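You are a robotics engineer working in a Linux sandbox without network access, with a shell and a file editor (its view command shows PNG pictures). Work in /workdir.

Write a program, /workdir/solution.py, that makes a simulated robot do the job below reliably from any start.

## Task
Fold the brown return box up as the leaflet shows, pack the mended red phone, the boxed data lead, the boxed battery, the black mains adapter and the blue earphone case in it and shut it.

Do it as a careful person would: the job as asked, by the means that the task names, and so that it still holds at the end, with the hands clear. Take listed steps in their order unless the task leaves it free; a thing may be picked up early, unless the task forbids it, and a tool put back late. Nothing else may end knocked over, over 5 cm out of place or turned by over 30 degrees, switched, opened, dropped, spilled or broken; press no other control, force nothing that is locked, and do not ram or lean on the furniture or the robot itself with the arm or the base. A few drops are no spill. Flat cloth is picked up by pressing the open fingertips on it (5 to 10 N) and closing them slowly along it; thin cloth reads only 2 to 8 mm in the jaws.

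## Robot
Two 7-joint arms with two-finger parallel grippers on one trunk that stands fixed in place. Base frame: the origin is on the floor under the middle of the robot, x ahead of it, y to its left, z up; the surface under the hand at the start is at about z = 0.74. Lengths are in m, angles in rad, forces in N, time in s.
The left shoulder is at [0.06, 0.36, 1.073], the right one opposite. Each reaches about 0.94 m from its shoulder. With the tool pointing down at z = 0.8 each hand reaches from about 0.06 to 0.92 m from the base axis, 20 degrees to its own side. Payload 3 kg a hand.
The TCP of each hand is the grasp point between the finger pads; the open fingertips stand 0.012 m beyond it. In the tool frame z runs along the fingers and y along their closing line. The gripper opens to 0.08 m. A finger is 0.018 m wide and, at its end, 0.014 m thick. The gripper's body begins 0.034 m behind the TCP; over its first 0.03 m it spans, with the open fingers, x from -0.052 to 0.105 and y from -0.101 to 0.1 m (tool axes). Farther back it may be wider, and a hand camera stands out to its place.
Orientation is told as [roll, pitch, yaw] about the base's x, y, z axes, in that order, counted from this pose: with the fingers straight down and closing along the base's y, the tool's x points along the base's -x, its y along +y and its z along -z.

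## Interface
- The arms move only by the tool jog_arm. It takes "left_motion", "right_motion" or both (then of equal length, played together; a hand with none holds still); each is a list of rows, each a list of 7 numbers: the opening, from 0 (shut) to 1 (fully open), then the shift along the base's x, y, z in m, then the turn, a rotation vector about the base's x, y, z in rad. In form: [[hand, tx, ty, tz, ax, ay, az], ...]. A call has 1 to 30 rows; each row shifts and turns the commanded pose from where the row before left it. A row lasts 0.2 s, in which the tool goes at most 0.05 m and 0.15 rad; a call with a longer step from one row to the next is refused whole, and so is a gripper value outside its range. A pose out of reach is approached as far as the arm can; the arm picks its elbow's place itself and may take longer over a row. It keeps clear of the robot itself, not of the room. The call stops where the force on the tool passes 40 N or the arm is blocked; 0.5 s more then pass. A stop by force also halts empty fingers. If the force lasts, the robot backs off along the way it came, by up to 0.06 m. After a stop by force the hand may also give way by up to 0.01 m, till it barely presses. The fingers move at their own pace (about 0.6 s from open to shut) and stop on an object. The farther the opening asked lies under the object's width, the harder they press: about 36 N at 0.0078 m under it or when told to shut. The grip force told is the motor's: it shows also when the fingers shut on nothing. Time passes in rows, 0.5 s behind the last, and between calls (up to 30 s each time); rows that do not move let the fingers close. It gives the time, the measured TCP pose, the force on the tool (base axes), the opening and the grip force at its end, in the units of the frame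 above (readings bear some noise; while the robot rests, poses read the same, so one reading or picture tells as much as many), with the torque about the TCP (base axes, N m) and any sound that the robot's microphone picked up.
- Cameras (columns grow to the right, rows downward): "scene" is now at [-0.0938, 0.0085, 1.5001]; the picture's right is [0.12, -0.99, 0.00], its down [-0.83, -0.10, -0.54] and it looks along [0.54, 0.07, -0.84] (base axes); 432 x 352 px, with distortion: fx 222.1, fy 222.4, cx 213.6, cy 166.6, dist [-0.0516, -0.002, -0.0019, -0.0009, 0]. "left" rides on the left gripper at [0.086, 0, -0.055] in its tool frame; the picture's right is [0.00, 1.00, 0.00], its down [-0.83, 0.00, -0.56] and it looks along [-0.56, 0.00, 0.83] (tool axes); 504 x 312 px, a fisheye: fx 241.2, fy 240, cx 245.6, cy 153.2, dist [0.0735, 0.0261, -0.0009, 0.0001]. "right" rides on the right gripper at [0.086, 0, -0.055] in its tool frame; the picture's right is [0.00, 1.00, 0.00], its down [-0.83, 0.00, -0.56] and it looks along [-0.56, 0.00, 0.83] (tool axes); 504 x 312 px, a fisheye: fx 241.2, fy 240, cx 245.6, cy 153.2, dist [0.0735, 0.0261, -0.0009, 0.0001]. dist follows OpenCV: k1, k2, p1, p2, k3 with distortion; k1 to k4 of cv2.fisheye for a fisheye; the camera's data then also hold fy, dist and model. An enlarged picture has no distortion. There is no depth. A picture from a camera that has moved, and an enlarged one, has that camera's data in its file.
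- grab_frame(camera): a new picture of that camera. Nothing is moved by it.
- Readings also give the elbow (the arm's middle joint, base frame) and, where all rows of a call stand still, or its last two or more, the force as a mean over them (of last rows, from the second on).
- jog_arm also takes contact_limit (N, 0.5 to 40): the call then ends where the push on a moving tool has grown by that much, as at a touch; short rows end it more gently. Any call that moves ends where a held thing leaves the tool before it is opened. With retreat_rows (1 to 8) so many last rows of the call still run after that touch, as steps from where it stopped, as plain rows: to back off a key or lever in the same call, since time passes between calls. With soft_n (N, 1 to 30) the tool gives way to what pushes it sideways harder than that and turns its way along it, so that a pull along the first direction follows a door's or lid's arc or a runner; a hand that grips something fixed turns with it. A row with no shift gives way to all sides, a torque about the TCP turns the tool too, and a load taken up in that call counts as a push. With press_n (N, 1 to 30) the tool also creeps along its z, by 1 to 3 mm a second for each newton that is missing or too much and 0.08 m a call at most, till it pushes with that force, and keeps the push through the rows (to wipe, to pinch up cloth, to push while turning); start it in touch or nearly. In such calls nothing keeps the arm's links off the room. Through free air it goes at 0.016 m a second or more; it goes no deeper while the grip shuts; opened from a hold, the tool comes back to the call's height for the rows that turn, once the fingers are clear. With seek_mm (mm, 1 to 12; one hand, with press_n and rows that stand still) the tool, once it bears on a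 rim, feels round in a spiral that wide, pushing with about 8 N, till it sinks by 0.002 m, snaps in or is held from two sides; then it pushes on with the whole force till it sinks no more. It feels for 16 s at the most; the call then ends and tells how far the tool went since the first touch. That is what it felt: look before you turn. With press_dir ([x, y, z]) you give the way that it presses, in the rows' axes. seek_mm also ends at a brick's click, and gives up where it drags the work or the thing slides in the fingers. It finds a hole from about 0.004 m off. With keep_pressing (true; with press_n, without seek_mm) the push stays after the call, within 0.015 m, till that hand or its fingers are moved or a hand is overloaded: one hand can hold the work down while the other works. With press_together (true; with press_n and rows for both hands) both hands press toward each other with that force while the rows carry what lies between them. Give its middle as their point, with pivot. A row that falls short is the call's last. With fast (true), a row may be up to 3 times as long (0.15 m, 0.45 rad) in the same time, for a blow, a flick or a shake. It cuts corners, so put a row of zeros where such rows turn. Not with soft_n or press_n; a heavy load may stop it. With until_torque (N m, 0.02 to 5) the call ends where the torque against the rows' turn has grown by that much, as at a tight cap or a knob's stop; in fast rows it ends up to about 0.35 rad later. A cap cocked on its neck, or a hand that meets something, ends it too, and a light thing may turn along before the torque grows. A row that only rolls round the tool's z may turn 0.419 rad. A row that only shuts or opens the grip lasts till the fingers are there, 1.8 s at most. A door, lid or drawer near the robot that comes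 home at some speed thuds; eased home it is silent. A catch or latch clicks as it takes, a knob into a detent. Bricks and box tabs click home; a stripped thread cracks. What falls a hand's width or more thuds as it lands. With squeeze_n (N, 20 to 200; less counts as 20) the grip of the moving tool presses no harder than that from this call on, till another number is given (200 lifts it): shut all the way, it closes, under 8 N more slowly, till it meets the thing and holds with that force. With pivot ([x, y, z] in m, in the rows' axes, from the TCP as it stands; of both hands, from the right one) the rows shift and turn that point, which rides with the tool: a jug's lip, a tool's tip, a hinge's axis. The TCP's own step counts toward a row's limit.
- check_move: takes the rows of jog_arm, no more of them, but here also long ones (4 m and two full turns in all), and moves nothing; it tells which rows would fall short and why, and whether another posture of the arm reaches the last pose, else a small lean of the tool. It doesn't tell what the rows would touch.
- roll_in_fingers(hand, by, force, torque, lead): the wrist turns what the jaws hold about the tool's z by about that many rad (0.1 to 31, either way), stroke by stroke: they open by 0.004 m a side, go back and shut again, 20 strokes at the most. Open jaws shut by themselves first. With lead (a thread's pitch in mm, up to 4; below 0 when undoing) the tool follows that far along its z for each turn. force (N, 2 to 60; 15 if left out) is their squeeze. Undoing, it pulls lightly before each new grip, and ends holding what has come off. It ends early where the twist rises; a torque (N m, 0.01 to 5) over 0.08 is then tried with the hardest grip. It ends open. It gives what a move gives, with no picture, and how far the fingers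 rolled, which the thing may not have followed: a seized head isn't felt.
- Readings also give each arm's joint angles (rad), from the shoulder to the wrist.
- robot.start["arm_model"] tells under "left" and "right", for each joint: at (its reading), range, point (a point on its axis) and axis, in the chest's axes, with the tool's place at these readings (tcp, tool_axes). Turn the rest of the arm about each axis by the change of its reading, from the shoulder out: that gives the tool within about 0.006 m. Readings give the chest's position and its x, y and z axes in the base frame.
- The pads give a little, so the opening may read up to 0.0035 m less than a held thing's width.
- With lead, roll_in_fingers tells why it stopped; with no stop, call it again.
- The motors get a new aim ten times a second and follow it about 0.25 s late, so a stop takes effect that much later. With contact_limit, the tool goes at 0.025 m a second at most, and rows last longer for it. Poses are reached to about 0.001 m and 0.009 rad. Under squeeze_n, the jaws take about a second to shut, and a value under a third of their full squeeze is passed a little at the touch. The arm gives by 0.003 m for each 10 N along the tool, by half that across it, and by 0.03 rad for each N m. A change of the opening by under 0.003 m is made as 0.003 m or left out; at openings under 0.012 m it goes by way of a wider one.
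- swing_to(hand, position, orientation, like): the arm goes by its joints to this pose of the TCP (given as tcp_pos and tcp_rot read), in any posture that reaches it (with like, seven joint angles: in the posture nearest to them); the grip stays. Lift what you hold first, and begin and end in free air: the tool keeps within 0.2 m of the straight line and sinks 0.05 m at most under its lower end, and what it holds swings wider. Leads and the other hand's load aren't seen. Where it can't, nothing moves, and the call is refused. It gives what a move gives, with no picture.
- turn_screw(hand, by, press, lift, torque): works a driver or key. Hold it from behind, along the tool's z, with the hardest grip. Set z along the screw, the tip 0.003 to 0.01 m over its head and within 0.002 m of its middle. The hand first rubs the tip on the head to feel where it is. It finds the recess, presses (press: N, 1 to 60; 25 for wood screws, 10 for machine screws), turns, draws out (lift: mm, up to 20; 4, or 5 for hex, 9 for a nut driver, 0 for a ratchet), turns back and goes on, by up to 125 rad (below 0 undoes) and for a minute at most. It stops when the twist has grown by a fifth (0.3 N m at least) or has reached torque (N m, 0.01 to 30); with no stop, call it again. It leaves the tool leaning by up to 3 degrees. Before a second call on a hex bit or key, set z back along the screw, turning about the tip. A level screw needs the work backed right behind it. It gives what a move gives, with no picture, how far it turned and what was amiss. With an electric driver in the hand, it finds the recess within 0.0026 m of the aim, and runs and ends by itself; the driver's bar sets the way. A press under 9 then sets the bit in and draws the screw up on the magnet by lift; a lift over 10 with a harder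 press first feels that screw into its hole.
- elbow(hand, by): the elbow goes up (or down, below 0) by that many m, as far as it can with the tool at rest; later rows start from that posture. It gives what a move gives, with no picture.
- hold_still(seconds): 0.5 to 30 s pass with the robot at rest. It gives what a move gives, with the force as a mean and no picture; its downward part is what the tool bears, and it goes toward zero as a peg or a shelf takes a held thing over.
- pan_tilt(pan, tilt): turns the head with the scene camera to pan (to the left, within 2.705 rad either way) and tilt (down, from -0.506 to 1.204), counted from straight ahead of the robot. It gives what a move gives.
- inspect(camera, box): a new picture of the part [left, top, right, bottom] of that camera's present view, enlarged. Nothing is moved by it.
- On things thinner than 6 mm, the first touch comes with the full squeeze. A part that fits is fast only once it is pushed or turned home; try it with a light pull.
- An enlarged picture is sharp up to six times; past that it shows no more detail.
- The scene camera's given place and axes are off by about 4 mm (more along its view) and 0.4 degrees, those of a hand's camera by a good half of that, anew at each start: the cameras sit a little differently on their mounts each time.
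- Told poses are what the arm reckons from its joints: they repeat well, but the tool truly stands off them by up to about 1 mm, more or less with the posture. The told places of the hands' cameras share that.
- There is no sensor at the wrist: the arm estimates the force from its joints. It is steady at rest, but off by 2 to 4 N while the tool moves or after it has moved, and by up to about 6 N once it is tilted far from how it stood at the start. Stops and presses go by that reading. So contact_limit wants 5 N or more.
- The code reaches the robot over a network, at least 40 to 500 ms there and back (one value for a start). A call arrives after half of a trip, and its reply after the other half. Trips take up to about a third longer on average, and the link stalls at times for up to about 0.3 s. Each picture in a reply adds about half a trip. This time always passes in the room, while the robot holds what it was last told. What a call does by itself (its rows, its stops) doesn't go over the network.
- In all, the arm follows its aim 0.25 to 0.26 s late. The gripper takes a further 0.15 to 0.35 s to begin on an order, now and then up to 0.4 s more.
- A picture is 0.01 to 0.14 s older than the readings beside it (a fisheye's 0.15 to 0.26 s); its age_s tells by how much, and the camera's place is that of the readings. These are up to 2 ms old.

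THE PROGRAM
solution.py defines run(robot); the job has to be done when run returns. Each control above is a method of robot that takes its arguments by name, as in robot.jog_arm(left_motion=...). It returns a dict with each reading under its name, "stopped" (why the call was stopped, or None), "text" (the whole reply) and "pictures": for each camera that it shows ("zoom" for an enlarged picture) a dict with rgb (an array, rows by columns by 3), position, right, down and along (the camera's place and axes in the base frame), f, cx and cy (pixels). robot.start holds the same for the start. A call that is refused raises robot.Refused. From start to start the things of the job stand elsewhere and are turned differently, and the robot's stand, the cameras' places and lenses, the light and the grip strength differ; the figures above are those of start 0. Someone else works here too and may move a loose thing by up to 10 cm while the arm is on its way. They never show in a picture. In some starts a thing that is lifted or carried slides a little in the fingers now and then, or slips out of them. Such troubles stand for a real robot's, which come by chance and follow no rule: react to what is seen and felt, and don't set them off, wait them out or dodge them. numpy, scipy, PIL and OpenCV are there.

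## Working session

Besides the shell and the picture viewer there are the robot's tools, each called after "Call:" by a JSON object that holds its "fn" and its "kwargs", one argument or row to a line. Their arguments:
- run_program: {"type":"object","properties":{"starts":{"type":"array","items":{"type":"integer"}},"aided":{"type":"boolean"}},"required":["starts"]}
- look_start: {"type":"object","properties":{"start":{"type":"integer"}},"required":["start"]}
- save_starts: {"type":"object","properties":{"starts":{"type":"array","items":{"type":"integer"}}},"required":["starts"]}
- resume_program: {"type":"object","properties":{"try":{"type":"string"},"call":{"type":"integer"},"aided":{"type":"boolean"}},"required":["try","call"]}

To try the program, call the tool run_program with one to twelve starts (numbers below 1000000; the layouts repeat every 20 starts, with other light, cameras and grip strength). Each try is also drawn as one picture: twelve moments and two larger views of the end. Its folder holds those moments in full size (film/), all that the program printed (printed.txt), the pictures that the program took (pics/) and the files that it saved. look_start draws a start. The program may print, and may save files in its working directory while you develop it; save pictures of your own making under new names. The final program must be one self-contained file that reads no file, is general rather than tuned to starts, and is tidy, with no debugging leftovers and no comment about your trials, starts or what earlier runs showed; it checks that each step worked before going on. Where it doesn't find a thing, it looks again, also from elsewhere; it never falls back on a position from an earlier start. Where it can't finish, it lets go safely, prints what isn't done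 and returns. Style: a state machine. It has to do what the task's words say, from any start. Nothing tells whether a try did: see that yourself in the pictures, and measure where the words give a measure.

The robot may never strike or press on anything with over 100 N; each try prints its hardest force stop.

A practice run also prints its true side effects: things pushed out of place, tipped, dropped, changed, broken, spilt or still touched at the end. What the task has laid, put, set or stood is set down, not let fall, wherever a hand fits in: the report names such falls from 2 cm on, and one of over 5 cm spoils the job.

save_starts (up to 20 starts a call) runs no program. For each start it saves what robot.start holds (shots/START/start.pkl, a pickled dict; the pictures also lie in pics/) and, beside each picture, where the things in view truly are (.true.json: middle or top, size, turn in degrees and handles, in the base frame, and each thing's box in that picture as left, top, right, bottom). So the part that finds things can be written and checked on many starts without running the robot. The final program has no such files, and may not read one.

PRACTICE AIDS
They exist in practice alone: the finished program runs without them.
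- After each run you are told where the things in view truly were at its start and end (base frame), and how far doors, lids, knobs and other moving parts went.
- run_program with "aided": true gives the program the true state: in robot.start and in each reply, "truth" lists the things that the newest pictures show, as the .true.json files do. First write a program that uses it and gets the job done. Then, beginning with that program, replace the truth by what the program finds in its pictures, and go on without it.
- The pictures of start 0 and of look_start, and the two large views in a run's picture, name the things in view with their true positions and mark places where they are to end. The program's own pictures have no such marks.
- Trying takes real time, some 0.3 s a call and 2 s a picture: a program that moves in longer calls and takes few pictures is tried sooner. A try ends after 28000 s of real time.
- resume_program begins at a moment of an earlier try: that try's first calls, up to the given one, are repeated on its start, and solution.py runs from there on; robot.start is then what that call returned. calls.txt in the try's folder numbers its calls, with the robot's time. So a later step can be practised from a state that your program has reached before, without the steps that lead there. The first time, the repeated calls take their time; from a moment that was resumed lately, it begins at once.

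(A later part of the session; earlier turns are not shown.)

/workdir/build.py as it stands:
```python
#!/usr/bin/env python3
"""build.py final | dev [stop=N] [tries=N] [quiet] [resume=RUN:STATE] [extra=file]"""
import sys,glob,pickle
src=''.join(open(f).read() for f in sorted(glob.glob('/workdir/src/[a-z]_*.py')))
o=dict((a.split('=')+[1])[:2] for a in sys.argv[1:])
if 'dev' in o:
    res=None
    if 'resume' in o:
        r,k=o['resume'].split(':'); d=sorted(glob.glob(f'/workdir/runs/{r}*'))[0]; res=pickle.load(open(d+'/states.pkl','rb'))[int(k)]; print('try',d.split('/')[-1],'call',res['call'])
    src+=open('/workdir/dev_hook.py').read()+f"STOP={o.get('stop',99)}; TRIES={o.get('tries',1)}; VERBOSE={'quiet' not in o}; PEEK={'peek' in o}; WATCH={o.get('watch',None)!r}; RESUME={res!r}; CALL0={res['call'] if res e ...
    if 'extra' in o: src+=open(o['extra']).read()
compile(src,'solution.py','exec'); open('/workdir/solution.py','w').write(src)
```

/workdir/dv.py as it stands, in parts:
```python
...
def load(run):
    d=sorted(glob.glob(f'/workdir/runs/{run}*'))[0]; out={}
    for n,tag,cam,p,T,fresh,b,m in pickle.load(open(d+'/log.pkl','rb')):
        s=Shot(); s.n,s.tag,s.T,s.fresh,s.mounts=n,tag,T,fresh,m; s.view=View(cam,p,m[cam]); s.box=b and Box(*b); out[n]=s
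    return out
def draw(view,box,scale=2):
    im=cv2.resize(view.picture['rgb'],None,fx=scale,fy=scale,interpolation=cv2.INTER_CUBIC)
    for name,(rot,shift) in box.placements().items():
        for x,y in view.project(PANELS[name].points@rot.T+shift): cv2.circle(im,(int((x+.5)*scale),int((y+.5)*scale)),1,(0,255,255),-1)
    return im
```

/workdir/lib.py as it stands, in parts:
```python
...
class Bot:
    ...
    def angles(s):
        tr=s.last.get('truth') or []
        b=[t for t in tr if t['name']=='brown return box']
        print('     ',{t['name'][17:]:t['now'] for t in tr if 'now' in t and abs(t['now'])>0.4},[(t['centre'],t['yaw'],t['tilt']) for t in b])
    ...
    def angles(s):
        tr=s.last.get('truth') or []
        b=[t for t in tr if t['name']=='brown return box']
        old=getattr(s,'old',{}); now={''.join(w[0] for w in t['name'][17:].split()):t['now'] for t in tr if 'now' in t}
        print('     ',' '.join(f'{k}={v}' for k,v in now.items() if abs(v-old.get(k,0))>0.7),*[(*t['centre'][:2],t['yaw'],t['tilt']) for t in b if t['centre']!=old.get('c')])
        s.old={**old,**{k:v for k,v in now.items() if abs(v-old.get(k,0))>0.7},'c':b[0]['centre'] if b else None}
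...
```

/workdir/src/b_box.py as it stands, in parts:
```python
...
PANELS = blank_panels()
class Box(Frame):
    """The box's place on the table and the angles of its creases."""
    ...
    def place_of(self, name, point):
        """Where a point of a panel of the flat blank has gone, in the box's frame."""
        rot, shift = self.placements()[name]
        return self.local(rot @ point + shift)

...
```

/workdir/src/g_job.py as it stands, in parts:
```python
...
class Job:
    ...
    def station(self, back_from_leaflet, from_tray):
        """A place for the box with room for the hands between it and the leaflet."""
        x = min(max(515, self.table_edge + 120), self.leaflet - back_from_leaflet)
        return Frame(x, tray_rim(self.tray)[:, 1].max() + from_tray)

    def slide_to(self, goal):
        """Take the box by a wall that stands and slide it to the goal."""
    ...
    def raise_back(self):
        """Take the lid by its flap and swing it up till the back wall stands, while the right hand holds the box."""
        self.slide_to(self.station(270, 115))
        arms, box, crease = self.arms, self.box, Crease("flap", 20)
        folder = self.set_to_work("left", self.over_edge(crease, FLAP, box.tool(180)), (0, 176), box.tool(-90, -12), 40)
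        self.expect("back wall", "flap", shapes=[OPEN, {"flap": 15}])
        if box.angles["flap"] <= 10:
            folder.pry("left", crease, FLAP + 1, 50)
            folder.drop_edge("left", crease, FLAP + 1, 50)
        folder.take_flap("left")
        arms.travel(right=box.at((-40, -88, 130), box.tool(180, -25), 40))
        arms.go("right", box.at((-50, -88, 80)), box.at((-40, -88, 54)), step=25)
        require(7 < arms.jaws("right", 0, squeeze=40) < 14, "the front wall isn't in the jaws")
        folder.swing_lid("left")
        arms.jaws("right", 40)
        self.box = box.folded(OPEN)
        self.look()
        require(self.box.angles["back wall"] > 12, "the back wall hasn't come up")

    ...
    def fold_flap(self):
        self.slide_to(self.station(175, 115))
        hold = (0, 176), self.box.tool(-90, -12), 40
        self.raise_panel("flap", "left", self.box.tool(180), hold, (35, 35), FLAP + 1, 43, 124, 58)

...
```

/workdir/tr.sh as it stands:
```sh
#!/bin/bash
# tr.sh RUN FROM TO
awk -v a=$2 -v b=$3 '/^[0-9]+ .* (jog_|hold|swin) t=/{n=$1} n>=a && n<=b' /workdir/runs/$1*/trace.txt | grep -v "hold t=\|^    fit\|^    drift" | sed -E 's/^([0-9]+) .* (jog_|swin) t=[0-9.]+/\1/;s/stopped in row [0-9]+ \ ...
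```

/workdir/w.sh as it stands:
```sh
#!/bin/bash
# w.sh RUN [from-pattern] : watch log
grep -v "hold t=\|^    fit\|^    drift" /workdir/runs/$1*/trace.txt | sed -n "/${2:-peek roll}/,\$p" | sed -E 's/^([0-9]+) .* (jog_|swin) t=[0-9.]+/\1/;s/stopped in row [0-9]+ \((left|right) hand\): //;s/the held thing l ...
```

View /workdir/v/leaf.png

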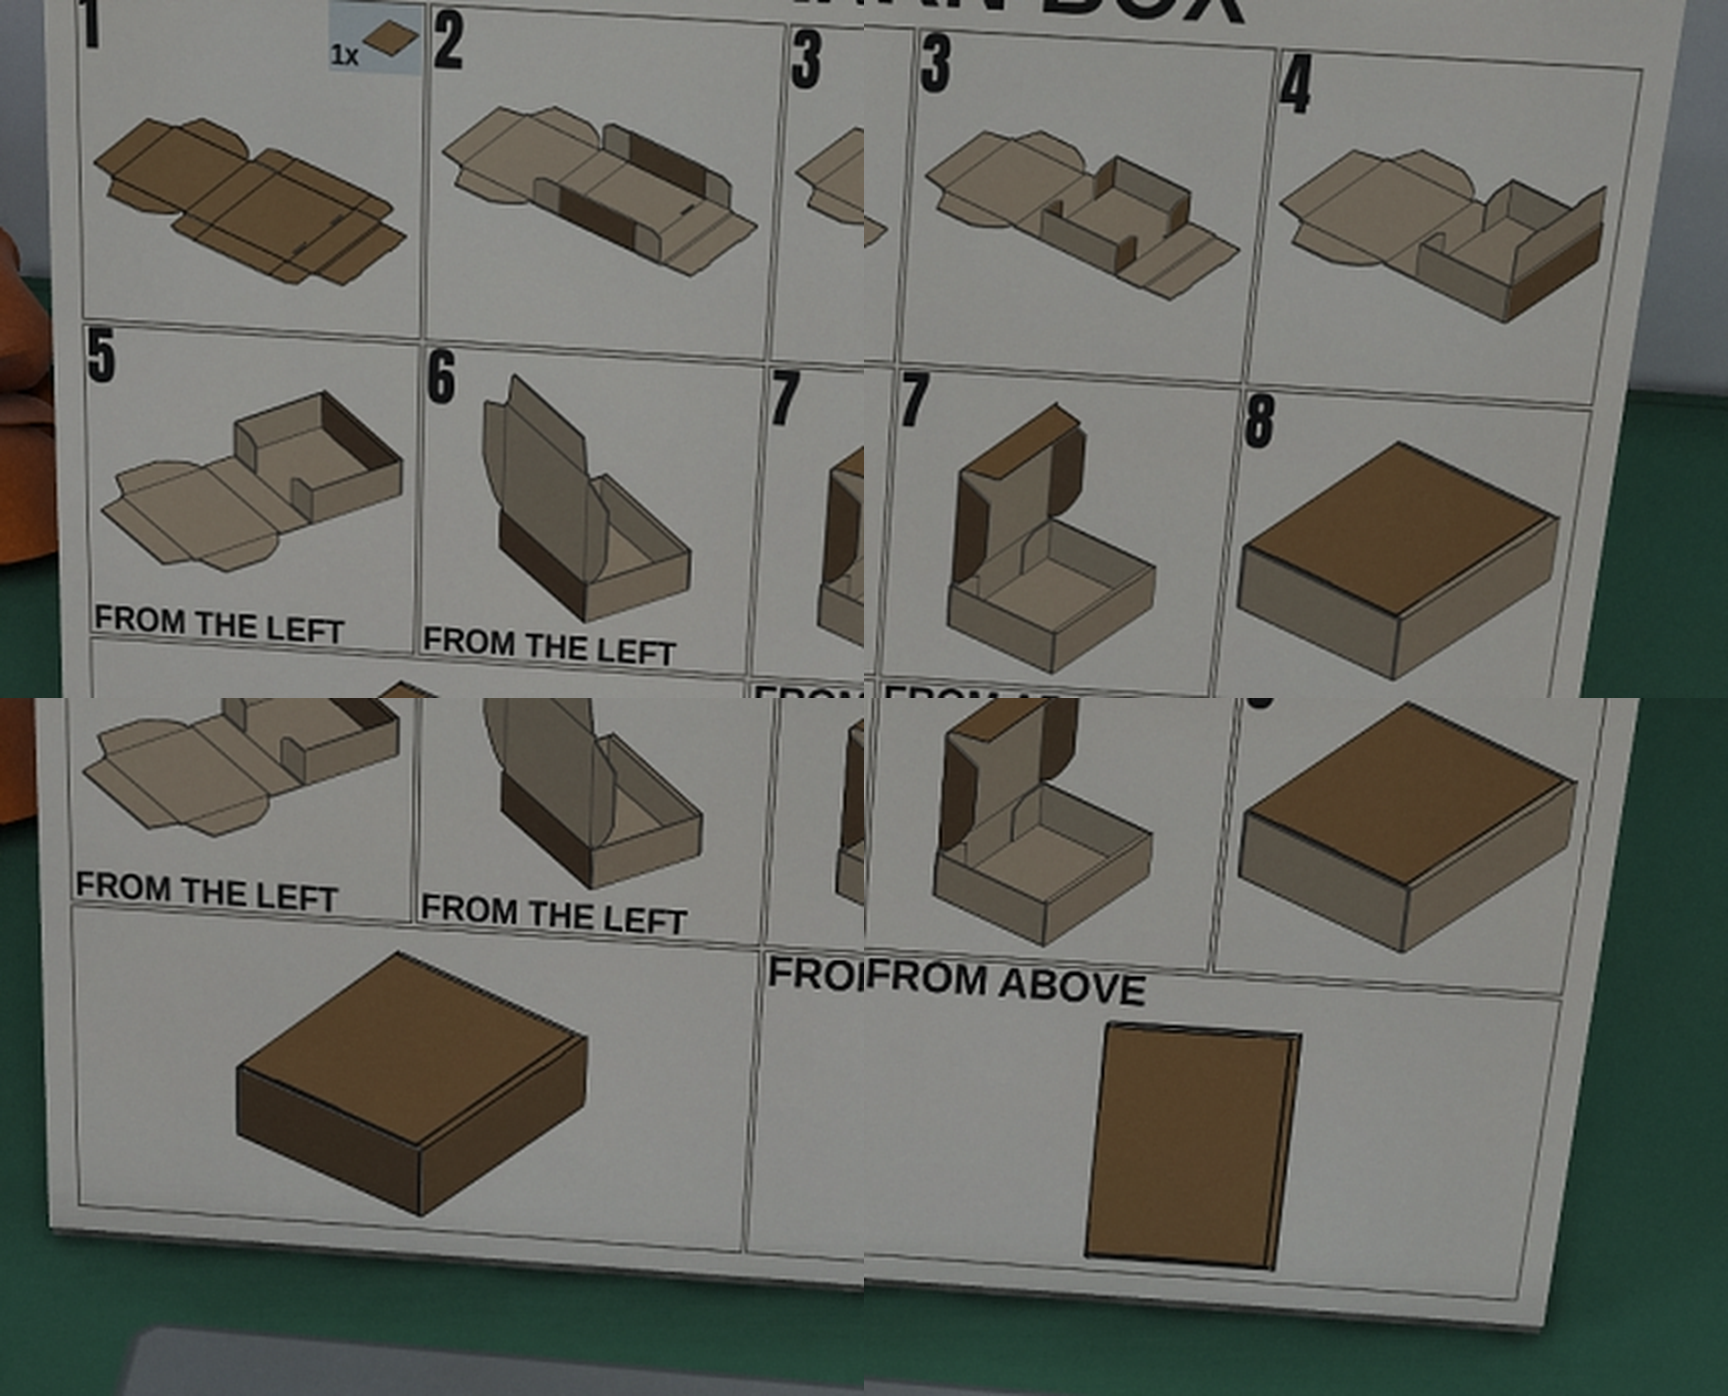

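```bash
cd /workdir && python3 - <<'E'
p='src/g_job.py'; s=open(p).read()
s=s.replace('''        self.slide_to(self.station(270, 115))
        arms, box, crease =''','''        self.slide_to(self.station(175, 115))
        arms, box, crease =''')
open(p,'w').write(s)
E
./build.py dev tries=1 stop=12 resume=089_start0:8 watch=raise
```

```text
try 089_start0 call 261
```

Call:
{"fn": "resume_program", "kwargs": {
  "try": "089_start0",
  "call": 261,
  "aided": true
}}

```text
start 0: the program ran to its end; ended at 823 s after 191 calls; force stops 0; side effects: none; picture: runs/094_start0/film.png
truly, at the start (base frame, m): brown return box middle [0.434, 0.16, 0.741], turned 3.0 degrees; mended red phone middle [0.329, -0.192, 0.752], turned -90.0 degrees; brown return box inside top [0.434, 0.162, 0.743], turned 3.0 degrees; boxed data lead middle [0.404, -0.174, 0.752], turned -90.0 degrees; boxed battery middle [0.478, -0.212, 0.752], turned -90.0 degrees; black mains adapter middle [0.549, -0.168, 0.754], turned -90.0 degrees; blue earphone case middle [0.599, -0.23, 0.753], turned -90.0 degrees; box leaflet middle [0.789, 0.08, 0.873], turned -89.0 degrees; grey goods tray middle [0.461, -0.192, 0.744], turned -90.0 degrees; white charging lead middle [0.567, -0.31, 0.742]; brown return box right side middle [0.576, 0.167, 0.741], turned to 0.0 degrees (shut 90.0, open 0.0); black charging lead middle [0.567, -0.434, 0.742]; brown return box right front ear middle [0.581, 0.049, 0.741], turned to -0.0 degrees (shut 90.0, open 0.0); small flat plug middle [0.666, -0.284, 0.744], turned -90.0 degrees; wide plug middle [0.667, -0.336, 0.744], turned -90.0 degrees; brown return box right back ear middle [0.57, 0.284, 0.741], turned to 0.0 degrees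 (shut 90.0, open 0.0)
truly, at the end (base frame, m): brown return box middle [0.516, -0.009, 0.741], turned 0.0 degrees; mended red phone middle [0.329, -0.192, 0.752], turned -90.0 degrees; brown return box inside top [0.516, -0.008, 0.743], turned 0.0 degrees; boxed data lead middle [0.404, -0.174, 0.752], turned -90.0 degrees; boxed battery middle [0.478, -0.212, 0.752], turned -90.0 degrees; black mains adapter middle [0.549, -0.168, 0.754], turned -90.0 degrees; blue earphone case middle [0.599, -0.23, 0.753], turned -90.0 degrees; black charging lead middle [0.567, -0.434, 0.742]; white charging lead middle [0.568, -0.558, 0.742]; brown return box lid flap middle [0.515, 0.297, 0.86], turned to 66.3 degrees (shut 90.0, open 0.0); white charging lead middle [0.567, -0.31, 0.742]; wide plug middle [0.667, -0.46, 0.744], turned -90.0 degrees; round pin plug middle [0.67, -0.408, 0.744], turned -90.0 degrees; small flat plug middle [0.666, -0.532, 0.744], turned -90.0 degrees; wide plug middle [0.667, -0.336, 0.744], turned -90.0 degrees; grey goods tray middle [0.461, -0.192, 0.744], turned -90.0 degrees
truly, parts that move: brown return box right side turns from 90 (shut) to 0 (open) degrees: 0 at the start, 0 to 88.9 on the way, 88.9 at the end; brown return box right front ear turns from 90 (shut) to 0 (open) degrees: -0 at the start, -0 to -0 on the way, -0 at the end; brown return box right back ear turns from 90 (shut) to 0 (open) degrees: 0 at the start, 0 to 94.4 on the way, 93.7 at the end; brown return box lid flap turns from 90 (shut) to 0 (open) degrees: 0 at the start, 0 to 124.9 on the way, 66.3 at the end; brown return box left lid wing turns from 90 (shut) to 0 (open) degrees: 0 at the start, 0 to 166.9 on the way, 91.2 at the end; brown return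 box lid turns from 90 (shut) to 0 (open) degrees: 0 at the start, -0.1 to 33.4 on the way, 0.6 at the end; brown return box wall top turns from 90 (shut) to 0 (open) degrees: 81.5 at the start, 81.5 to 82.3 on the way, 81.9 at the end; brown return box inner wall turns from 90 (shut) to 0 (open) degrees: 97.8 at the start, 97.3 to 98.7 on the way, 97.4 at the end
  look@265 (515,146,0.1) err 0.1 -1.0 0.2 q=0.98
8 raise the back wall @265
  look@284 (515,-16,0.4) err 0.5 -1.8 0.3 q=0.92
  look@361 (517,-17,0.6) err 0.2 -1.4 0.6 q=0.89 f=32/34
9 fold the far wing @361
  look@371 (420,-14,0.4) err -0.0 -1.7 0.4 q=0.89
  look@400 (422,-12,1.9) err -0.0 -1.4 -0.1 q=0.87
10 fold the near wing @400
  look@411 (515,-14,0.1) err 0.4 -1.6 0.1 q=0.83
  look@439 (516,-10,0.4) err 0.2 -1.3 0.4 q=0.87
11 fold the flap @439
  look@452 (516,-10,0.2) err 0.2 -1.4 0.2 q=0.80 f=63/66
end state 12/19 calls 452 clock 822.5 real 313
```

```bash
cd /workdir && grep -n "look@\|^[0-9]* [a-z ]* @" runs/094*/trace.txt; ./w.sh 094 "^33[0-9] " | head -24 | cut -c1-200; ./py <<'E'
L=load('094')
for n,s in L.items():
    if n>355:
        print(n,s.tag,{k[17:]:t['now'] for k,t in s.fresh.items() if 'now' in t and ('lid' in k or 'back wall' in k)}, {k:round(v) for k,v in s.box.angles.items() if k in('back wall','lid','flap','near wing','far wing')})
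E
```

```text
5:  look@265 (515,146,0.1) err 0.1 -1.0 0.2 q=0.98
6:8 raise the back wall @265
27:  look@284 (515,-16,0.4) err 0.5 -1.8 0.3 q=0.92
108:  look@361 (517,-17,0.6) err 0.2 -1.4 0.6 q=0.89 f=32/34
109:9 fold the far wing @361
121:  look@371 (420,-14,0.4) err -0.0 -1.7 0.4 q=0.89
152:  look@400 (422,-12,1.9) err -0.0 -1.4 -0.1 q=0.87
153:10 fold the near wing @400
166:  look@411 (515,-14,0.1) err 0.4 -1.6 0.1 q=0.83
196:  look@439 (516,-10,0.4) err 0.2 -1.3 0.4 q=0.87
197:11 fold the flap @439
212:  look@452 (516,-10,0.2) err 0.2 -1.4 0.2 q=0.80 f=63/66

330 l[19.9 341.4 41.7] F[-1.3 5.5 1.9] w64.8 | bw=-0.0 l=0.0 lbe=94.6 lf=34.0 llw=0.1 ls=89.7 rbe=94.3 rlw=0.1 rs=88.9 box -0.4 1.8 -0.3
332 l[19.2 341.5 41.1] F[-1.2 5.5 -0.7] w2.7 | bw=-0.0 l=0.0 lbe=94.6 lf=70.3 llw=0.1 ls=89.7 rbe=94.3 rlw=0.1 rs=88.9 box -0.4 1.8 -0.3
335 r[-39.2 -87.5 150.6] F[-1.4 -0.7 -2.] w39.5 | fw=89.6 iw=97.8 l=0.0 lf=68.9 llw=0.1 ls=89.7 rlw=0.1 wt=81.5 box 0.5 -1.2 -0.1
337 r[-40.4 -89.2 129.7] F[-2.4 -0.7 -1.6] w39.5 | fw=89.6 iw=97.8 l=0.0 lf=68.9 llw=0.1 ls=89.7 rlw=0.1 wt=81.5 box 1.5 -1.2 0.1
339 r[-39.7 -88. 53.8] F[-1.1 0.3 -2.] w39.5 | fw=89.6 iw=97.8 l=0.0 lf=68.9 ls=89.7 rlw=0.1 rs=88.9 wt=81.5 box 1.5 -1.2 0.1
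341 r[-40.1 -88.8 53.7] F[-2.4 -1.8 -2.2] w9.5 | fw=89.9 iw=98.2 l=0.0 lf=69.2 ls=89.7 rlw=0.1 rs=88.9 wt=82.2 box 1.5 -1.2 0.1
344 l[19.2 129.8 259.6] F[2.1 1.2 3.5] w2.7 | fw=89.8 iw=98.3 l=33.4 lf=29.2 ls=89.7 rlw=0.1 rs=88.9 wt=82.1 box 1.5 -0.2 0.6
346 l[19.3 213.8 234.8] F[0.1 0.2 1.6] w2.7 | fw=89.7 iw=98.3 l=21.5 lf=36.6 ls=89.7 rlw=0.1 rs=88.9 wt=82.1 box 1.5 -0.2 -0.4
348 l[19.6 223.8 229.4] F[-0.4 0.1 1.4] w2.7 | fw=89.7 iw=98.3 l=19.0 lf=38.2 ls=89.7 rlw=0.1 rs=88.9 wt=82.1 box 1.5 -0.2 0.6
350 l[19.5 223.9 229.3] F[0.7 0.1 1.] w80.0 | fw=89.7 iw=98.3 l=11.3 lbe=94.5 lf=33.5 ls=89.7 rs=88.9 wt=82.1 box 1.5 -0.2 -0.4
352 l[19.5 214.3 309.4] F[-0.2 1.1 0.9] w80.0 | fw=89.7 iw=98.3 lbe=94.5 lf=33.5 ls=89.7 rbe=94.3 rs=88.9 wt=82.1 box 1.5 -0.2 -0.4
354 r[-39.9 -88.4 53.7] F[-0.9 0.5 -1.8] w40.5 | fw=89.6 iw=97.5 lbe=94.5 lf=33.5 ls=89.7 rbe=94.3 rs=88.9 wt=81.8 box 1.5 -0.2 -0.4
356 l[-92.3 576.8 270.9] F[-0.4 -1. 1.2] w80.0 r[-68.4 -424.6 268.7] F[-2. -0.4 -0.7] w40.5 | lf=33.5 box 1.5 -0.2 -0.4
358 l[-90.9 576.8 270.2] F[-0.7 -1.9 1.4] w80.0 r[-68.3 -424.3 268.6] F[-1.6 -1. -0.6] w40.5
359 l[-92.1 576.1 270.3] F[-0. -1.9 1.3] w80.0 | lf=33.5 box 1.5 -0.2 -0.4
  look@361 (517,-17,0.6) err 0.2 -1.4 0.6 q=0.89 f=32/34
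9 fold the far wing @361
362 r[-0.1 -87.7 228.9] F[-1.7 -1.1 -1.3] w40.5
363 r[0. -87.2 120.6] F[-1.6 -0.6 -1.5] w40.5
365 r[0. -88. 50.3] F[-2.4 -0.5 -0.9] w40.5
366 r[-0.1 -88.1 49.9] F[-1.8 -0.3 -1.7] w9.5
368 r[0.1 -87.6 50.] F[-1. -1.7 -0.4] w9.5
369 r[0. -87.7 49.9] F[-1.2 -1.2 -1.3] w39.5Traceback (most recent call last):
  File "/workdir/_t.py", line 5, in <module>
    print(n,s.tag,{k[17:]:t['now'] for k,t in s.fresh.items() if 'now' in t and ('lid' in k or 'back wall' in k)}, {k:round(v) for k,v in s.box.angles.items() if k in('back wall','lid','flap','near wing','far wing')})
                                              ^^^^^^^^^^^^^
AttributeError: 'list' object has no attribute 'items'
```

View /workdir/runs/094_start0/film.png

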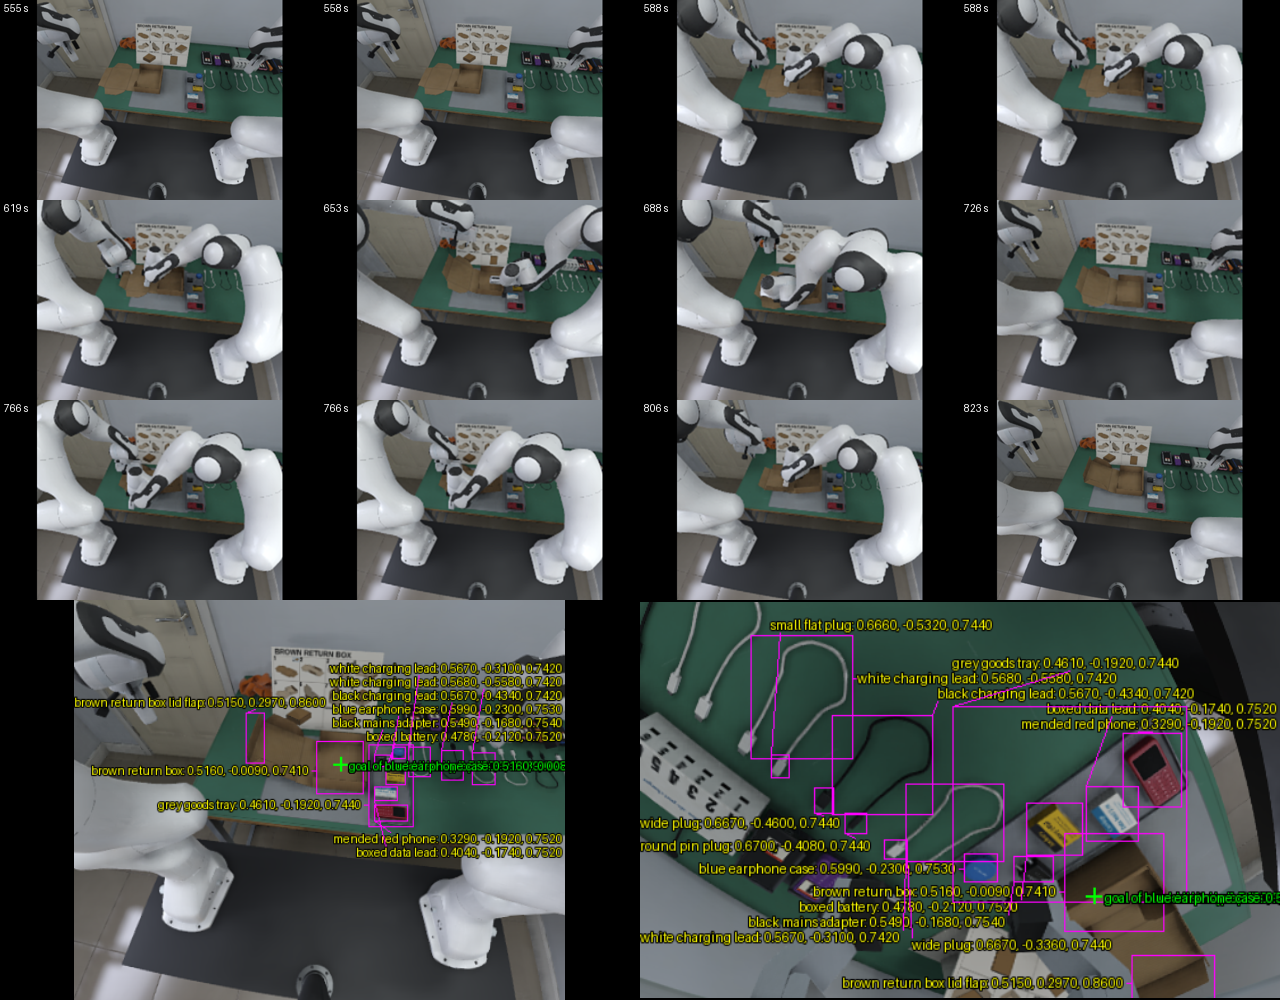

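```bash
cd /workdir && ./py <<'E'
L=load('094')
for n,s in L.items():
    if n>355:
        print(n,s.tag,{k[17:]:s.T[k]['now'] for k in s.fresh if 'now' in s.T[k] and ('lid' in k or 'back wall' in k)}, {k:round(v) for k,v in s.box.angles.items() if k in('back wall','lid','flap','near wing','far wing')})
import pickle
st=pickle.load(open(glob.glob('runs/094*')[0]+'/states.pkl','rb'))
print(st[12]['job']['box'])
s=L[452]; b=Box(*st[12]['job']['box'][1:])
print(b.place_of('flap',PANELS['flap'].hinge))
cv2.imwrite('v/m.png',draw(s.view,b)[...,::-1])
E
./tr.sh 094 371 452 150
```

```text
357 raise the back wall {'lid flap': 33.5} {'back wall': 23, 'lid': 8, 'flap': 25, 'near wing': 0, 'far wing': 0}
360 raise the back wall {'lid flap': 33.5} {'back wall': 23, 'lid': 8, 'flap': 25, 'near wing': 0, 'far wing': 0}
361 raise the back wall {'lid flap': 33.5} {'back wall': 23, 'lid': 8, 'flap': 25, 'near wing': 0, 'far wing': 0}
364 fold the far wing {'back wall': 22.1} {'back wall': 23, 'lid': 9, 'flap': 32, 'near wing': 0, 'far wing': 0}
371 fold the far wing {'lid flap': 33.4} {'back wall': 23, 'lid': 9, 'flap': 32, 'near wing': 0, 'far wing': 0}
374 fold the far wing {'left lid wing': 0.1, 'lid': 10.9, 'lid flap': 33.4, 'right lid wing': 0.1, 'back wall': 21.7} {'back wall': 22, 'lid': 10, 'flap': 31, 'near wing': 0, 'far wing': 0}
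400 fold the far wing {'lid flap': 33.2} {'back wall': 22, 'lid': 10, 'flap': 31, 'near wing': 0, 'far wing': 0}
403 fold the near wing {'back wall': 22.9} {'back wall': 21, 'lid': 8, 'flap': 30, 'near wing': 0, 'far wing': 87}
411 fold the near wing {'lid flap': 33.1} {'back wall': 21, 'lid': 8, 'flap': 30, 'near wing': 0, 'far wing': 87}
414 fold the near wing {'lid flap': 33.1, 'left lid wing': 0.1, 'lid': 5.0, 'right lid wing': 89.8, 'back wall': 21.4} {'back wall': 20, 'lid': 7, 'flap': 30, 'near wing': 0, 'far wing': 88}
439 fold the near wing {'lid flap': 32.4} {'back wall': 20, 'lid': 7, 'flap': 30, 'near wing': 0, 'far wing': 88}
442 fold the flap {'lid': 3.6, 'lid flap': 32.4, 'left lid wing': 91.2, 'right lid wing': 89.8, 'back wall': 18.8} {'back wall': 17, 'lid': 5, 'flap': 30, 'near wing': 86, 'far wing': 88}
452 fold the flap {'lid flap': 66.3} {'back wall': 17, 'lid': 5, 'flap': 30, 'near wing': 86, 'far wing': 88}
('Box', 516.2383288993066, -10.440360447357168, 0.17921945870507575, {'base': 0.0, 'front wall': 89.6, 'wall top': 79.5, 'inner wall': 100.0, 'back wall': 17.84741825459877, 'lid': 6.136427482593961, 'flap': 62.551106240967925, 'near side': 88.7, 'near wing': 85.94429180219491, 'near front ear': 89.6, 'near back ear': 92.0, 'far side': 88.7, 'far wing': 86.56385408851801, 'far front ear': 89.6, 'far back ear': 89.54258920754295})
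[  0.  307.2  90.3]
372 l[180.2 276. 225.6] F[-0.4 -0.5 0.6] w0.0 r[-68.9 187.5 226.] F[-2.3 0.1 -1.7] w0.0
373 l[180.3 275.4 217.7] F[-0.6 -0.5 0.3] w0.0 r[-69.5 186.4 156.1] F[-2.2 0.1 -1.8] w0.0
375 r[-69.5 201.6 27.1] F[0.1 3.2 11.] w0.0
376 r[-69.4 202.5 23.7] F[2.6 6.6 20.3] w0.0
377 r[-69.7 204. 21.8] F[3.4 8.3 25.] w0.0
378 r[-69.9 205.5 20.1] F[3.8 9.4 27.1] w0.0
379 l[180.5 275.5 16.2] F[-0.2 0.2 1.8] w0.0
380 l[180.1 275.5 11.9] F[-2.5 0.9 8.] w0.0
381 l[180.2 275.8 13.3] F[-0.6 0.8 1.] w0.0
382 l[177.8 275.7 12.2] F[0.3 0.2 1.] w0.0
383 l[176.1 275.3 13.2] F[0.4 -0. 0.8] w0.0
384 l[173.4 275.4 13.1] F[1. -1.3 0.8] w0.0
385 l[172.4 275.8 12.5] F[2.9 -1.1 0.6] w0.0
386 l[172. 276.3 13.2] F[4.5 -0. 0.3] w0.0
387 l[171.5 276.7 13.2] F[7.3 1.5 0.5] w0.0
388 l[170.5 277.6 16.] F[6.7 3.4 -0.4] w0.0
389 l[169.5 277.1 21.4] F[6.8 4.5 -0.9] w0.0
390 l[167.8 277.6 28.8] F[8.1 5.2 -1.4] w0.0
391 l[165.2 278.1 38.2] F[10.9 5.9 -1.6] w0.0
392 l[153.6 276.7 51.5] F[5.5 1.4 0.5] w0.0
393 l[176.6 275.9 50.4] F[-0.1 -0.3 0.5] w0.0
394 l[78.6 286.2 31.3] F[3.3 2.1 1.9] w0.0
395 l[76. 286. 25.1] F[2.9 2.7 1.8] w0.0
397 l[133. 285.6 107.4] F[0.6 -0.1 0.9] w0.0
398 l[4. 574.6 270.3] F[0.1 -1.5 1.] w0.0 r[26.1 -428.8 270.] F[-1.4 -0.7 -1.2] w0.0
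399 l[4.4 573.4 269.2] F[0.1 -1. 1.1] w0.0 r[27.4 -425.6 269.8] F[-1.4 -1. -1.5] w0.0
  look@400 (422,-12,1.9) err -0.0 -1.4 -0.1 q=0.87
10 fold the near wing @400
401 r[1.6 -87.9 212.6] F[-2.6 -0.6 -2.4] w40.0
402 r[-1. -87.6 120.1] F[-2. -0.8 -1.6] w40.0
404 r[-1.4 -87. 49.6] F[-2.3 -0.6 -1.1] w40.0
405 r[-1.3 -87. 49.5] F[-2.1 -0.9 -0.9] w9.5
407 r[-0.5 -87.3 49.6] F[-2.4 -0.8 -0.6] w9.5
408 r[-0.4 -87.2 49.6] F[-2.9 -1. -1.5] w39.5
409 l[-95.1 573.1 269.5] F[-1.3 1. 1.9] w0.0 r[-64.4 -424.2 270.1] F[-2.1 -0.5 -2.] w39.5
410 l[-95.1 573.1 269.5] F[-1.1 1.2 1.5] w0.0 r[-65.6 -427.2 270.] F[-2.4 0.2 -1.6] w39.5
  look@411 (515,-14,0.1) err 0.4 -1.6 0.1 q=0.83
412 l[27.6 290.1 206.5] F[-0.9 1.3 0.3] w0.0 r[-181.1 233.5 205.7] F[-2.1 0.3 -1.6] w0.0
413 l[28.1 291.2 200.6] F[0.5 -1.2 -0.5] w0.0 r[-180.2 234.4 201.6] F[-2.8 -0.5 -1.2] w0.0
415 l[28.6 312.7 23.9] F[-1.4 1.2 0.1] w0.0
416 l[28.4 312.4 17.4] F[-3. 0.8 10.6] w0.0
417 l[28.4 312.4 17.1] F[-6.4 1.1 18.9] w0.0
418 l[28.5 312.5 17.] F[-5.3 1.3 23.4] w0.0
419 r[-181.4 234.9 18.1] F[-1.4 -0.9 -0.9] w0.0
420 r[-180.5 234.1 13.5] F[-2.1 -4.3 5.9] w0.0
421 r[-181.1 235.2 16.2] F[-2.8 -0.6 -3.1] w0.0
422 r[-179. 234.1 13.5] F[-2.8 0. -0.6] w0.0
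423 r[-177.2 234.2 14.1] F[-2.2 -0.3 -2.2] w0.0
424 r[-174. 234.5 14.7] F[-2.4 -1.2 -1.7] w0.0
425 r[-173.1 234.8 13.8] F[-4.9 -1.1 -1.4] w0.0
426 r[-172.9 234.8 13.8] F[-6.8 -1.7 -1.4] w0.0
427 r[-172.6 234.8 13.8] F[-10.8 -3.3 -0.4] w0.0
428 r[-172.3 234.6 17.9] F[-10.3 -1.6 -2.2] w0.0
429 r[-171.6 234.7 22.4] F[-10.7 -1.4 -2.8] w0.0
430 r[-170. 234.5 30.2] F[-8.5 -1.5 -4.3] w0.0
431 r[-165.9 234.4 39.4] F[-8.1 -1.4 -3.3] w0.0
432 r[-155.3 234.3 53.3] F[-8.1 -1.4 -0.3] w0.0
433 r[-177.1 234.6 54.] F[-3.3 -0.8 -0.5] w0.0
434 r[-80.1 218. 31.6] F[-7.1 -0.3 -0.4] w0.0
435 r[-77. 218. 26.] F[-4.4 0.5 1.2] w0.0
437 r[-133.9 217.5 108.2] F[-2.7 -1.1 -2.9] w0.0
438 l[-94.8 575.4 271.] F[0.2 -0.1 1.1] w0.0 r[-65.1 -426.6 270.9] F[-2.4 -1.2 -1.9] w0.0
  look@439 (516,-10,0.4) err 0.2 -1.3 0.4 q=0.87
11 fold the flap @439
440 l[36.4 400.7 190.8] F[0.4 0.7 -0.1] w0.0 r[-0.5 169.7 191.9] F[-2. -0.4 -1.6] w40.0
441 l[34.4 401.4 188.2] F[-0.2 0. 0.4] w0.0 r[0.1 171.5 135.4] F[-2.9 -0.9 -1.] w40.0
443 r[0.2 176.6 21.3] F[-2.8 -0.8 -1.4] w40.0
444 r[0.6 176.6 16.3] F[-4.6 -2.2 6.] w40.0
445 r[0.6 176.6 16.2] F[-5.6 -4.5 14.6] w40.0
446 r[0.6 176.6 16.1] F[-7.1 -6.1 18.8] w40.0
447 l[34. 325.2 54.8] F[1.8 4. 0.5] w0.0
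448 l[34. 315.8 50.4] F[1.1 3.9 0.4] w0.0
450 l[34.1 353.8 108.7] F[-0.4 -0.6 -1.8] w0.0
451 l[-92.5 571.9 268.7] F[0.1 0.1 1.2] w0.0 r[-69.8 -429.2 269.4] F[-2.1 -0.2 -0.8] w40.0
  look@452 (516,-10,0.2) err 0.2 -1.4 0.2 q=0.80 f=63/66
```

View /workdir/v/m.png

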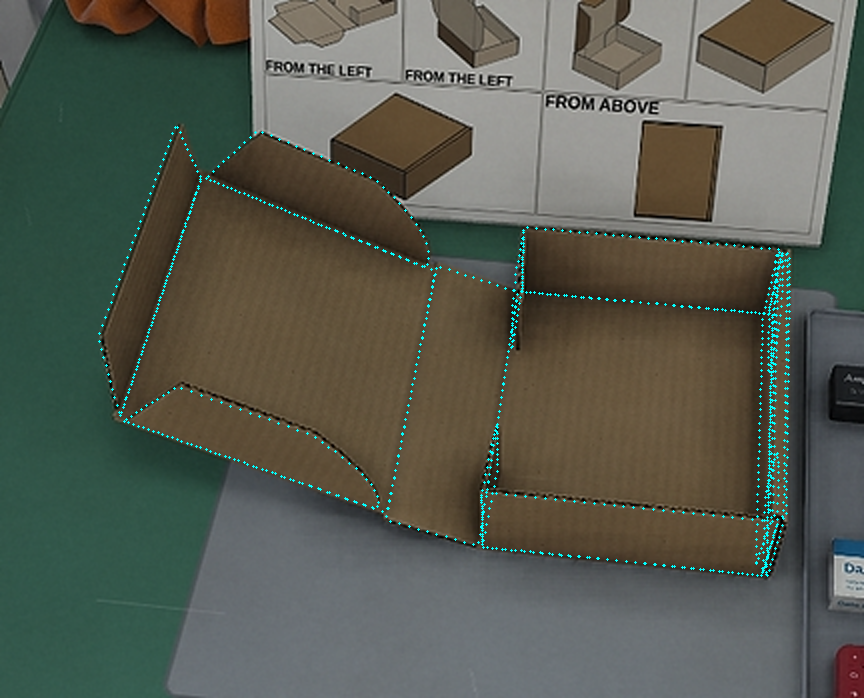

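```bash
cd /workdir && ./build.py dev tries=1 resume=094_start0:12
```

```text
try 094_start0 call 452
```

Call:
{"fn": "resume_program", "kwargs": {
  "try": "094_start0",
  "call": 452,
  "aided": true
}}

```text
start 0: the program ran to its end; ended at 961 s after 104 calls; force stops 0; side effects: home battery was dropped, not set down; boxed battery was let fall 6 cm into its place; picture: runs/095_start0/film.png
truly, at the start (base frame, m): brown return box middle [0.434, 0.16, 0.741], turned 3.0 degrees; mended red phone middle [0.329, -0.192, 0.752], turned -90.0 degrees; brown return box inside top [0.434, 0.162, 0.743], turned 3.0 degrees; boxed data lead middle [0.404, -0.174, 0.752], turned -90.0 degrees; boxed battery middle [0.478, -0.212, 0.752], turned -90.0 degrees; black mains adapter middle [0.549, -0.168, 0.754], turned -90.0 degrees; blue earphone case middle [0.599, -0.23, 0.753], turned -90.0 degrees; box leaflet middle [0.789, 0.08, 0.873], turned -89.0 degrees; grey goods tray middle [0.461, -0.192, 0.744], turned -90.0 degrees; white charging lead middle [0.567, -0.31, 0.742]; brown return box right side middle [0.576, 0.167, 0.741], turned to 0.0 degrees (shut 90.0, open 0.0); black charging lead middle [0.567, -0.434, 0.742]; brown return box right front ear middle [0.581, 0.049, 0.741], turned to -0.0 degrees (shut 90.0, open 0.0); small flat plug middle [0.666, -0.284, 0.744], turned -90.0 degrees; wide plug middle [0.667, -0.336, 0.744], turned -90.0 degrees; brown return box right back ear middle [0.57, 0.284, 0.741], turned to 0.0 degrees (shut 90.0, open 0.0)
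truly, at the end (base frame, m): brown return box middle [0.518, -0.01, 0.741], turned 0.0 degrees; mended red phone middle [0.476, -0.047, 0.751], turned 0.0 degrees; brown return box inside top [0.518, -0.008, 0.743], turned 0.0 degrees; boxed data lead middle [0.572, -0.046, 0.751], turned -179.0 degrees; boxed battery middle [0.477, -0.211, 0.752], turned -89.0 degrees; black mains adapter middle [0.55, -0.168, 0.754], turned -90.0 degrees; blue earphone case middle [0.6, -0.23, 0.753], turned -90.0 degrees; grey goods tray middle [0.462, -0.192, 0.744], turned -90.0 degrees; brown return box wall top middle [0.519, -0.099, 0.803], turned to 82.1 degrees (shut 90.0, open 0.0); brown return box front wall middle [0.519, -0.102, 0.772], turned to 89.6 degrees (shut 90.0, open 0.0); brown return box inner wall middle [0.519, -0.095, 0.773], turned to 97.1 degrees (shut 90.0, open 0.0); white charging lead middle [0.567, -0.31, 0.742]; brown return box left side middle [0.407, -0.011, 0.772], turned to 91.2 degrees (shut 90.0, open 0.0); brown return box right side middle [0.63, -0.009, 0.772], turned to 88.9 degrees (shut 90.0, open 0.0); small flat plug middle [0.666, -0.284, 0.744], turned -90.0 degrees; brown return box left back ear middle [0.436, 0.076, 0.771], turned to 92.9 degrees (shut 90.0, open 0.0)
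truly, parts that move: brown return box right side turns from 90 (shut) to 0 (open) degrees: 0 at the start, 0 to 88.9 on the way, 88.9 at the end; brown return box right front ear turns from 90 (shut) to 0 (open) degrees: -0 at the start, -0 to -0 on the way, -0 at the end; brown return box right back ear turns from 90 (shut) to 0 (open) degrees: 0 at the start, 0 to 94.4 on the way, 93.7 at the end; brown return box lid flap turns from 90 (shut) to 0 (open) degrees: 0 at the start, 0 to 124.2 on the way, 65.9 at the end; brown return box left lid wing turns from 90 (shut) to 0 (open) degrees: 0 at the start, 0 to 167 on the way, 91.3 at the end; brown return box lid turns from 90 (shut) to 0 (open) degrees: 0 at the start, -0.1 to 33 on the way, 0.5 at the end; brown return box wall top turns from 90 (shut) to 0 (open) degrees: 81.5 at the start, 81.5 to 82.3 on the way, 82.1 at the end; brown return box inner wall turns from 90 (shut) to 0 (open) degrees: 97.8 at the start, 97.1 to 98.7 on the way, 97.1 at the end
  look@456 (518,-11,0.5) err 0.4 -1.2 0.5 q=0.78
12 pack the red phone @456
13 pack the data lead @503
14 pack the battery @535
!! 14 pack the battery @555: stopped in row 5 (right hand): the held thing left the tool; the commanded pose is now the measured one
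   q [-0.531, -0.328, 0.023, 2.588, 0.007, 0.888, -1.299] [0.086, 0.208, 0.302, 2.564, -0.143, 0.365, -1.283]
   {'wt': 82.1, 'fw': 89.6, 'iw': 97.1, 'ls': 91.2, 'rs': 88.9, 'lbe': 92.9}
end state 14/19 calls 556 clock 960.4 real 129
```

```bash
cd /workdir && ./tr.sh 095 535 560 190; tail -25 runs/095*/calls.txt | cut -c1-330
```

```text
536 r[-73.4 -427.3 270.2] F[-1.9 0. -1.2] w50.8
    good@537 battery scene (array([478.4, -215.4]), 270) (array([479., -212.,  752.]), -90.0, 0)
538 r[-41.3 -204.8 129.6] F[-2.3 -0.4 -2.1] w61.7
539 r[-42.4 -203.8 110.2] F[-2.8 -0.5 -0.2] w61.7
    good@541 battery right (array([478.4, -212.4]), 270) (array([479., -212.,  752.]), -90.0, 0)
    good@541 red phone right None (array([476., -47., 751.]), 0.0, 0)
    good@541 data lead right None (array([572., -46., 751.]), -179.0, 0)
    good@541 mains adapter right (array([547.4, -165.4]), 272) (array([550., -168.,  754.]), -90.0, 0)
    good@541 earphone case right (array([599.4, -230.4]), 0) (array([600., -230.,  753.]), -90.0, 0)
542 r[-41.8 -200.3 36.1] F[-2.5 -0.3 -0.4] w61.7
543 r[-41.7 -200. 33.8] F[-2.4 -1.6 -1.] w61.7
544 r[-41.7 -200.1 31.4] F[-2.2 -0.4 -1.2] w61.7
545 r[-41.5 -200.3 29.7] F[-2.1 -1.1 -1.] w61.7
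546 r[-41.8 -200. 26.8] F[-2.5 -0.8 0.1] w61.7
547 r[-41.8 -200.1 23.7] F[-2.2 -1.4 -0.5] w61.7
548 r[-41.9 -200.2 22.] F[-2.3 -0.3 -0.9] w61.7
549 r[-41.8 -200. 19.5] F[-2. -1.3 -0.6] w61.7
550 r[-41.7 -200.2 17.2] F[-2.1 -0.3 -0.2] w61.7
551 r[-41.7 -200.2 17.3] F[-2.1 -0.3 -0.2] w61.7
552 r[-41.7 -200.2 17.2] F[-2.1 -0.4 -0.1] w45.5
554 r[-41.9 -200.1 26.9] F[-2.1 -1.8 -2.1] w45.5
555 r[-46.1 -165.7 94.7] F[-3.7 -2.4 -0.6] w35.5 SLIP
!! 14 pack the battery @555: SLIP
532 928.4 s jog_arm
533 930.1 s jog_arm
534 931.2 s hold_still
535 931.4 s grab_frame
536 935.3 s jog_arm
537 935.5 s inspect
538 939.4 s jog_arm
539 941.0 s jog_arm
540 942.1 s hold_still
541 942.3 s grab_frame
542 947.0 s jog_arm
543 947.8 s jog_arm
544 948.7 s jog_arm
545 949.5 s jog_arm
546 950.4 s jog_arm
547 951.3 s jog_arm
548 952.2 s jog_arm
549 953.0 s jog_arm
550 953.9 s jog_arm
551 954.8 s jog_arm
552 956.6 s jog_arm
553 957.8 s hold_still
554 958.8 s jog_arm
555 960.4 s jog_arm
556 960.6 s inspect
```

View /workdir/runs/095_start0/film.png

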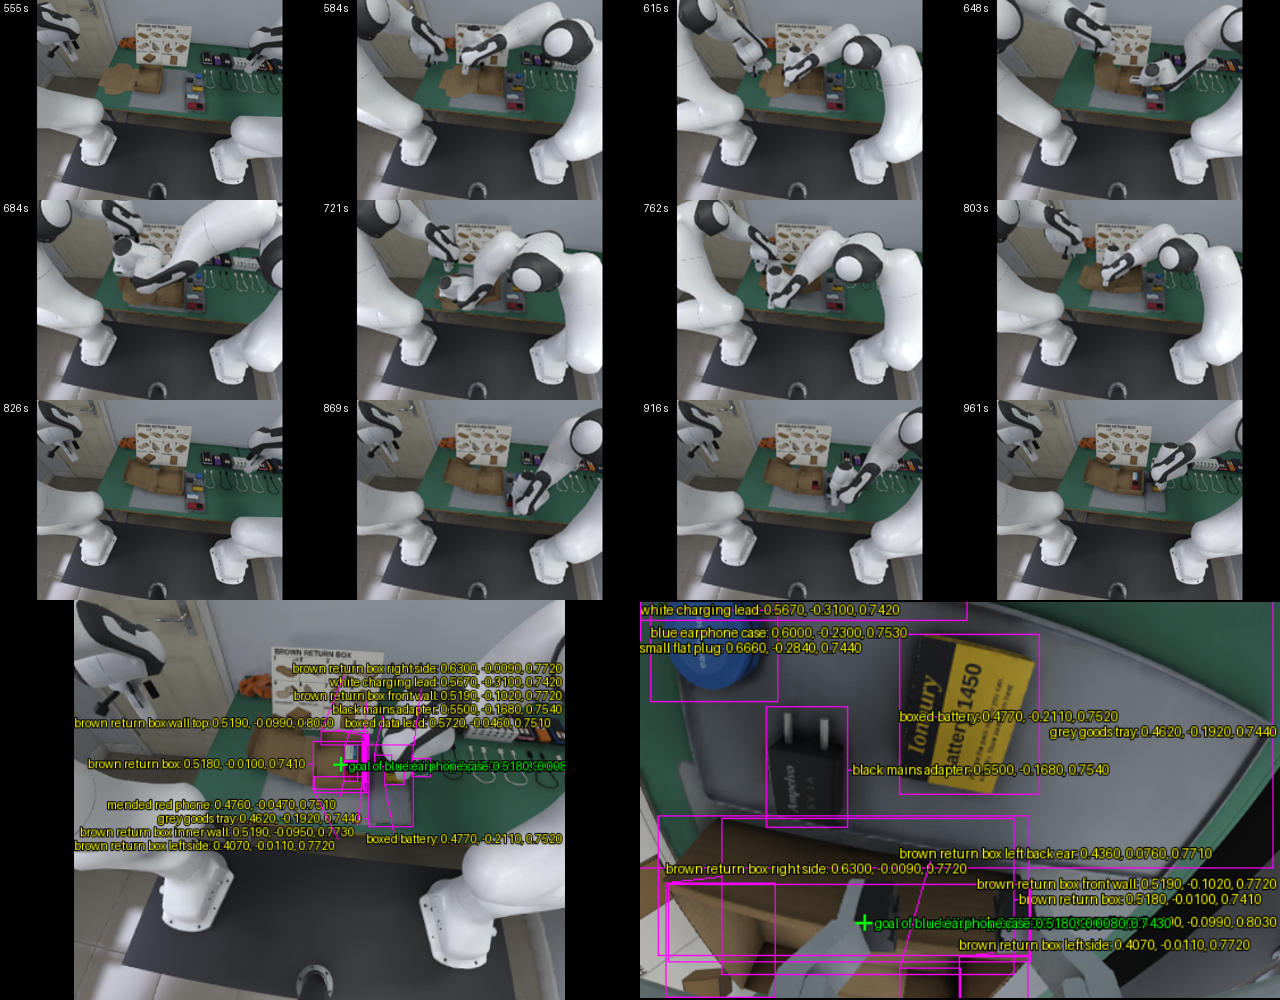

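```bash
cd /workdir && ./build.py dev tries=3 resume=095_start0:114
```

```text
try 095_start0 call 556
```

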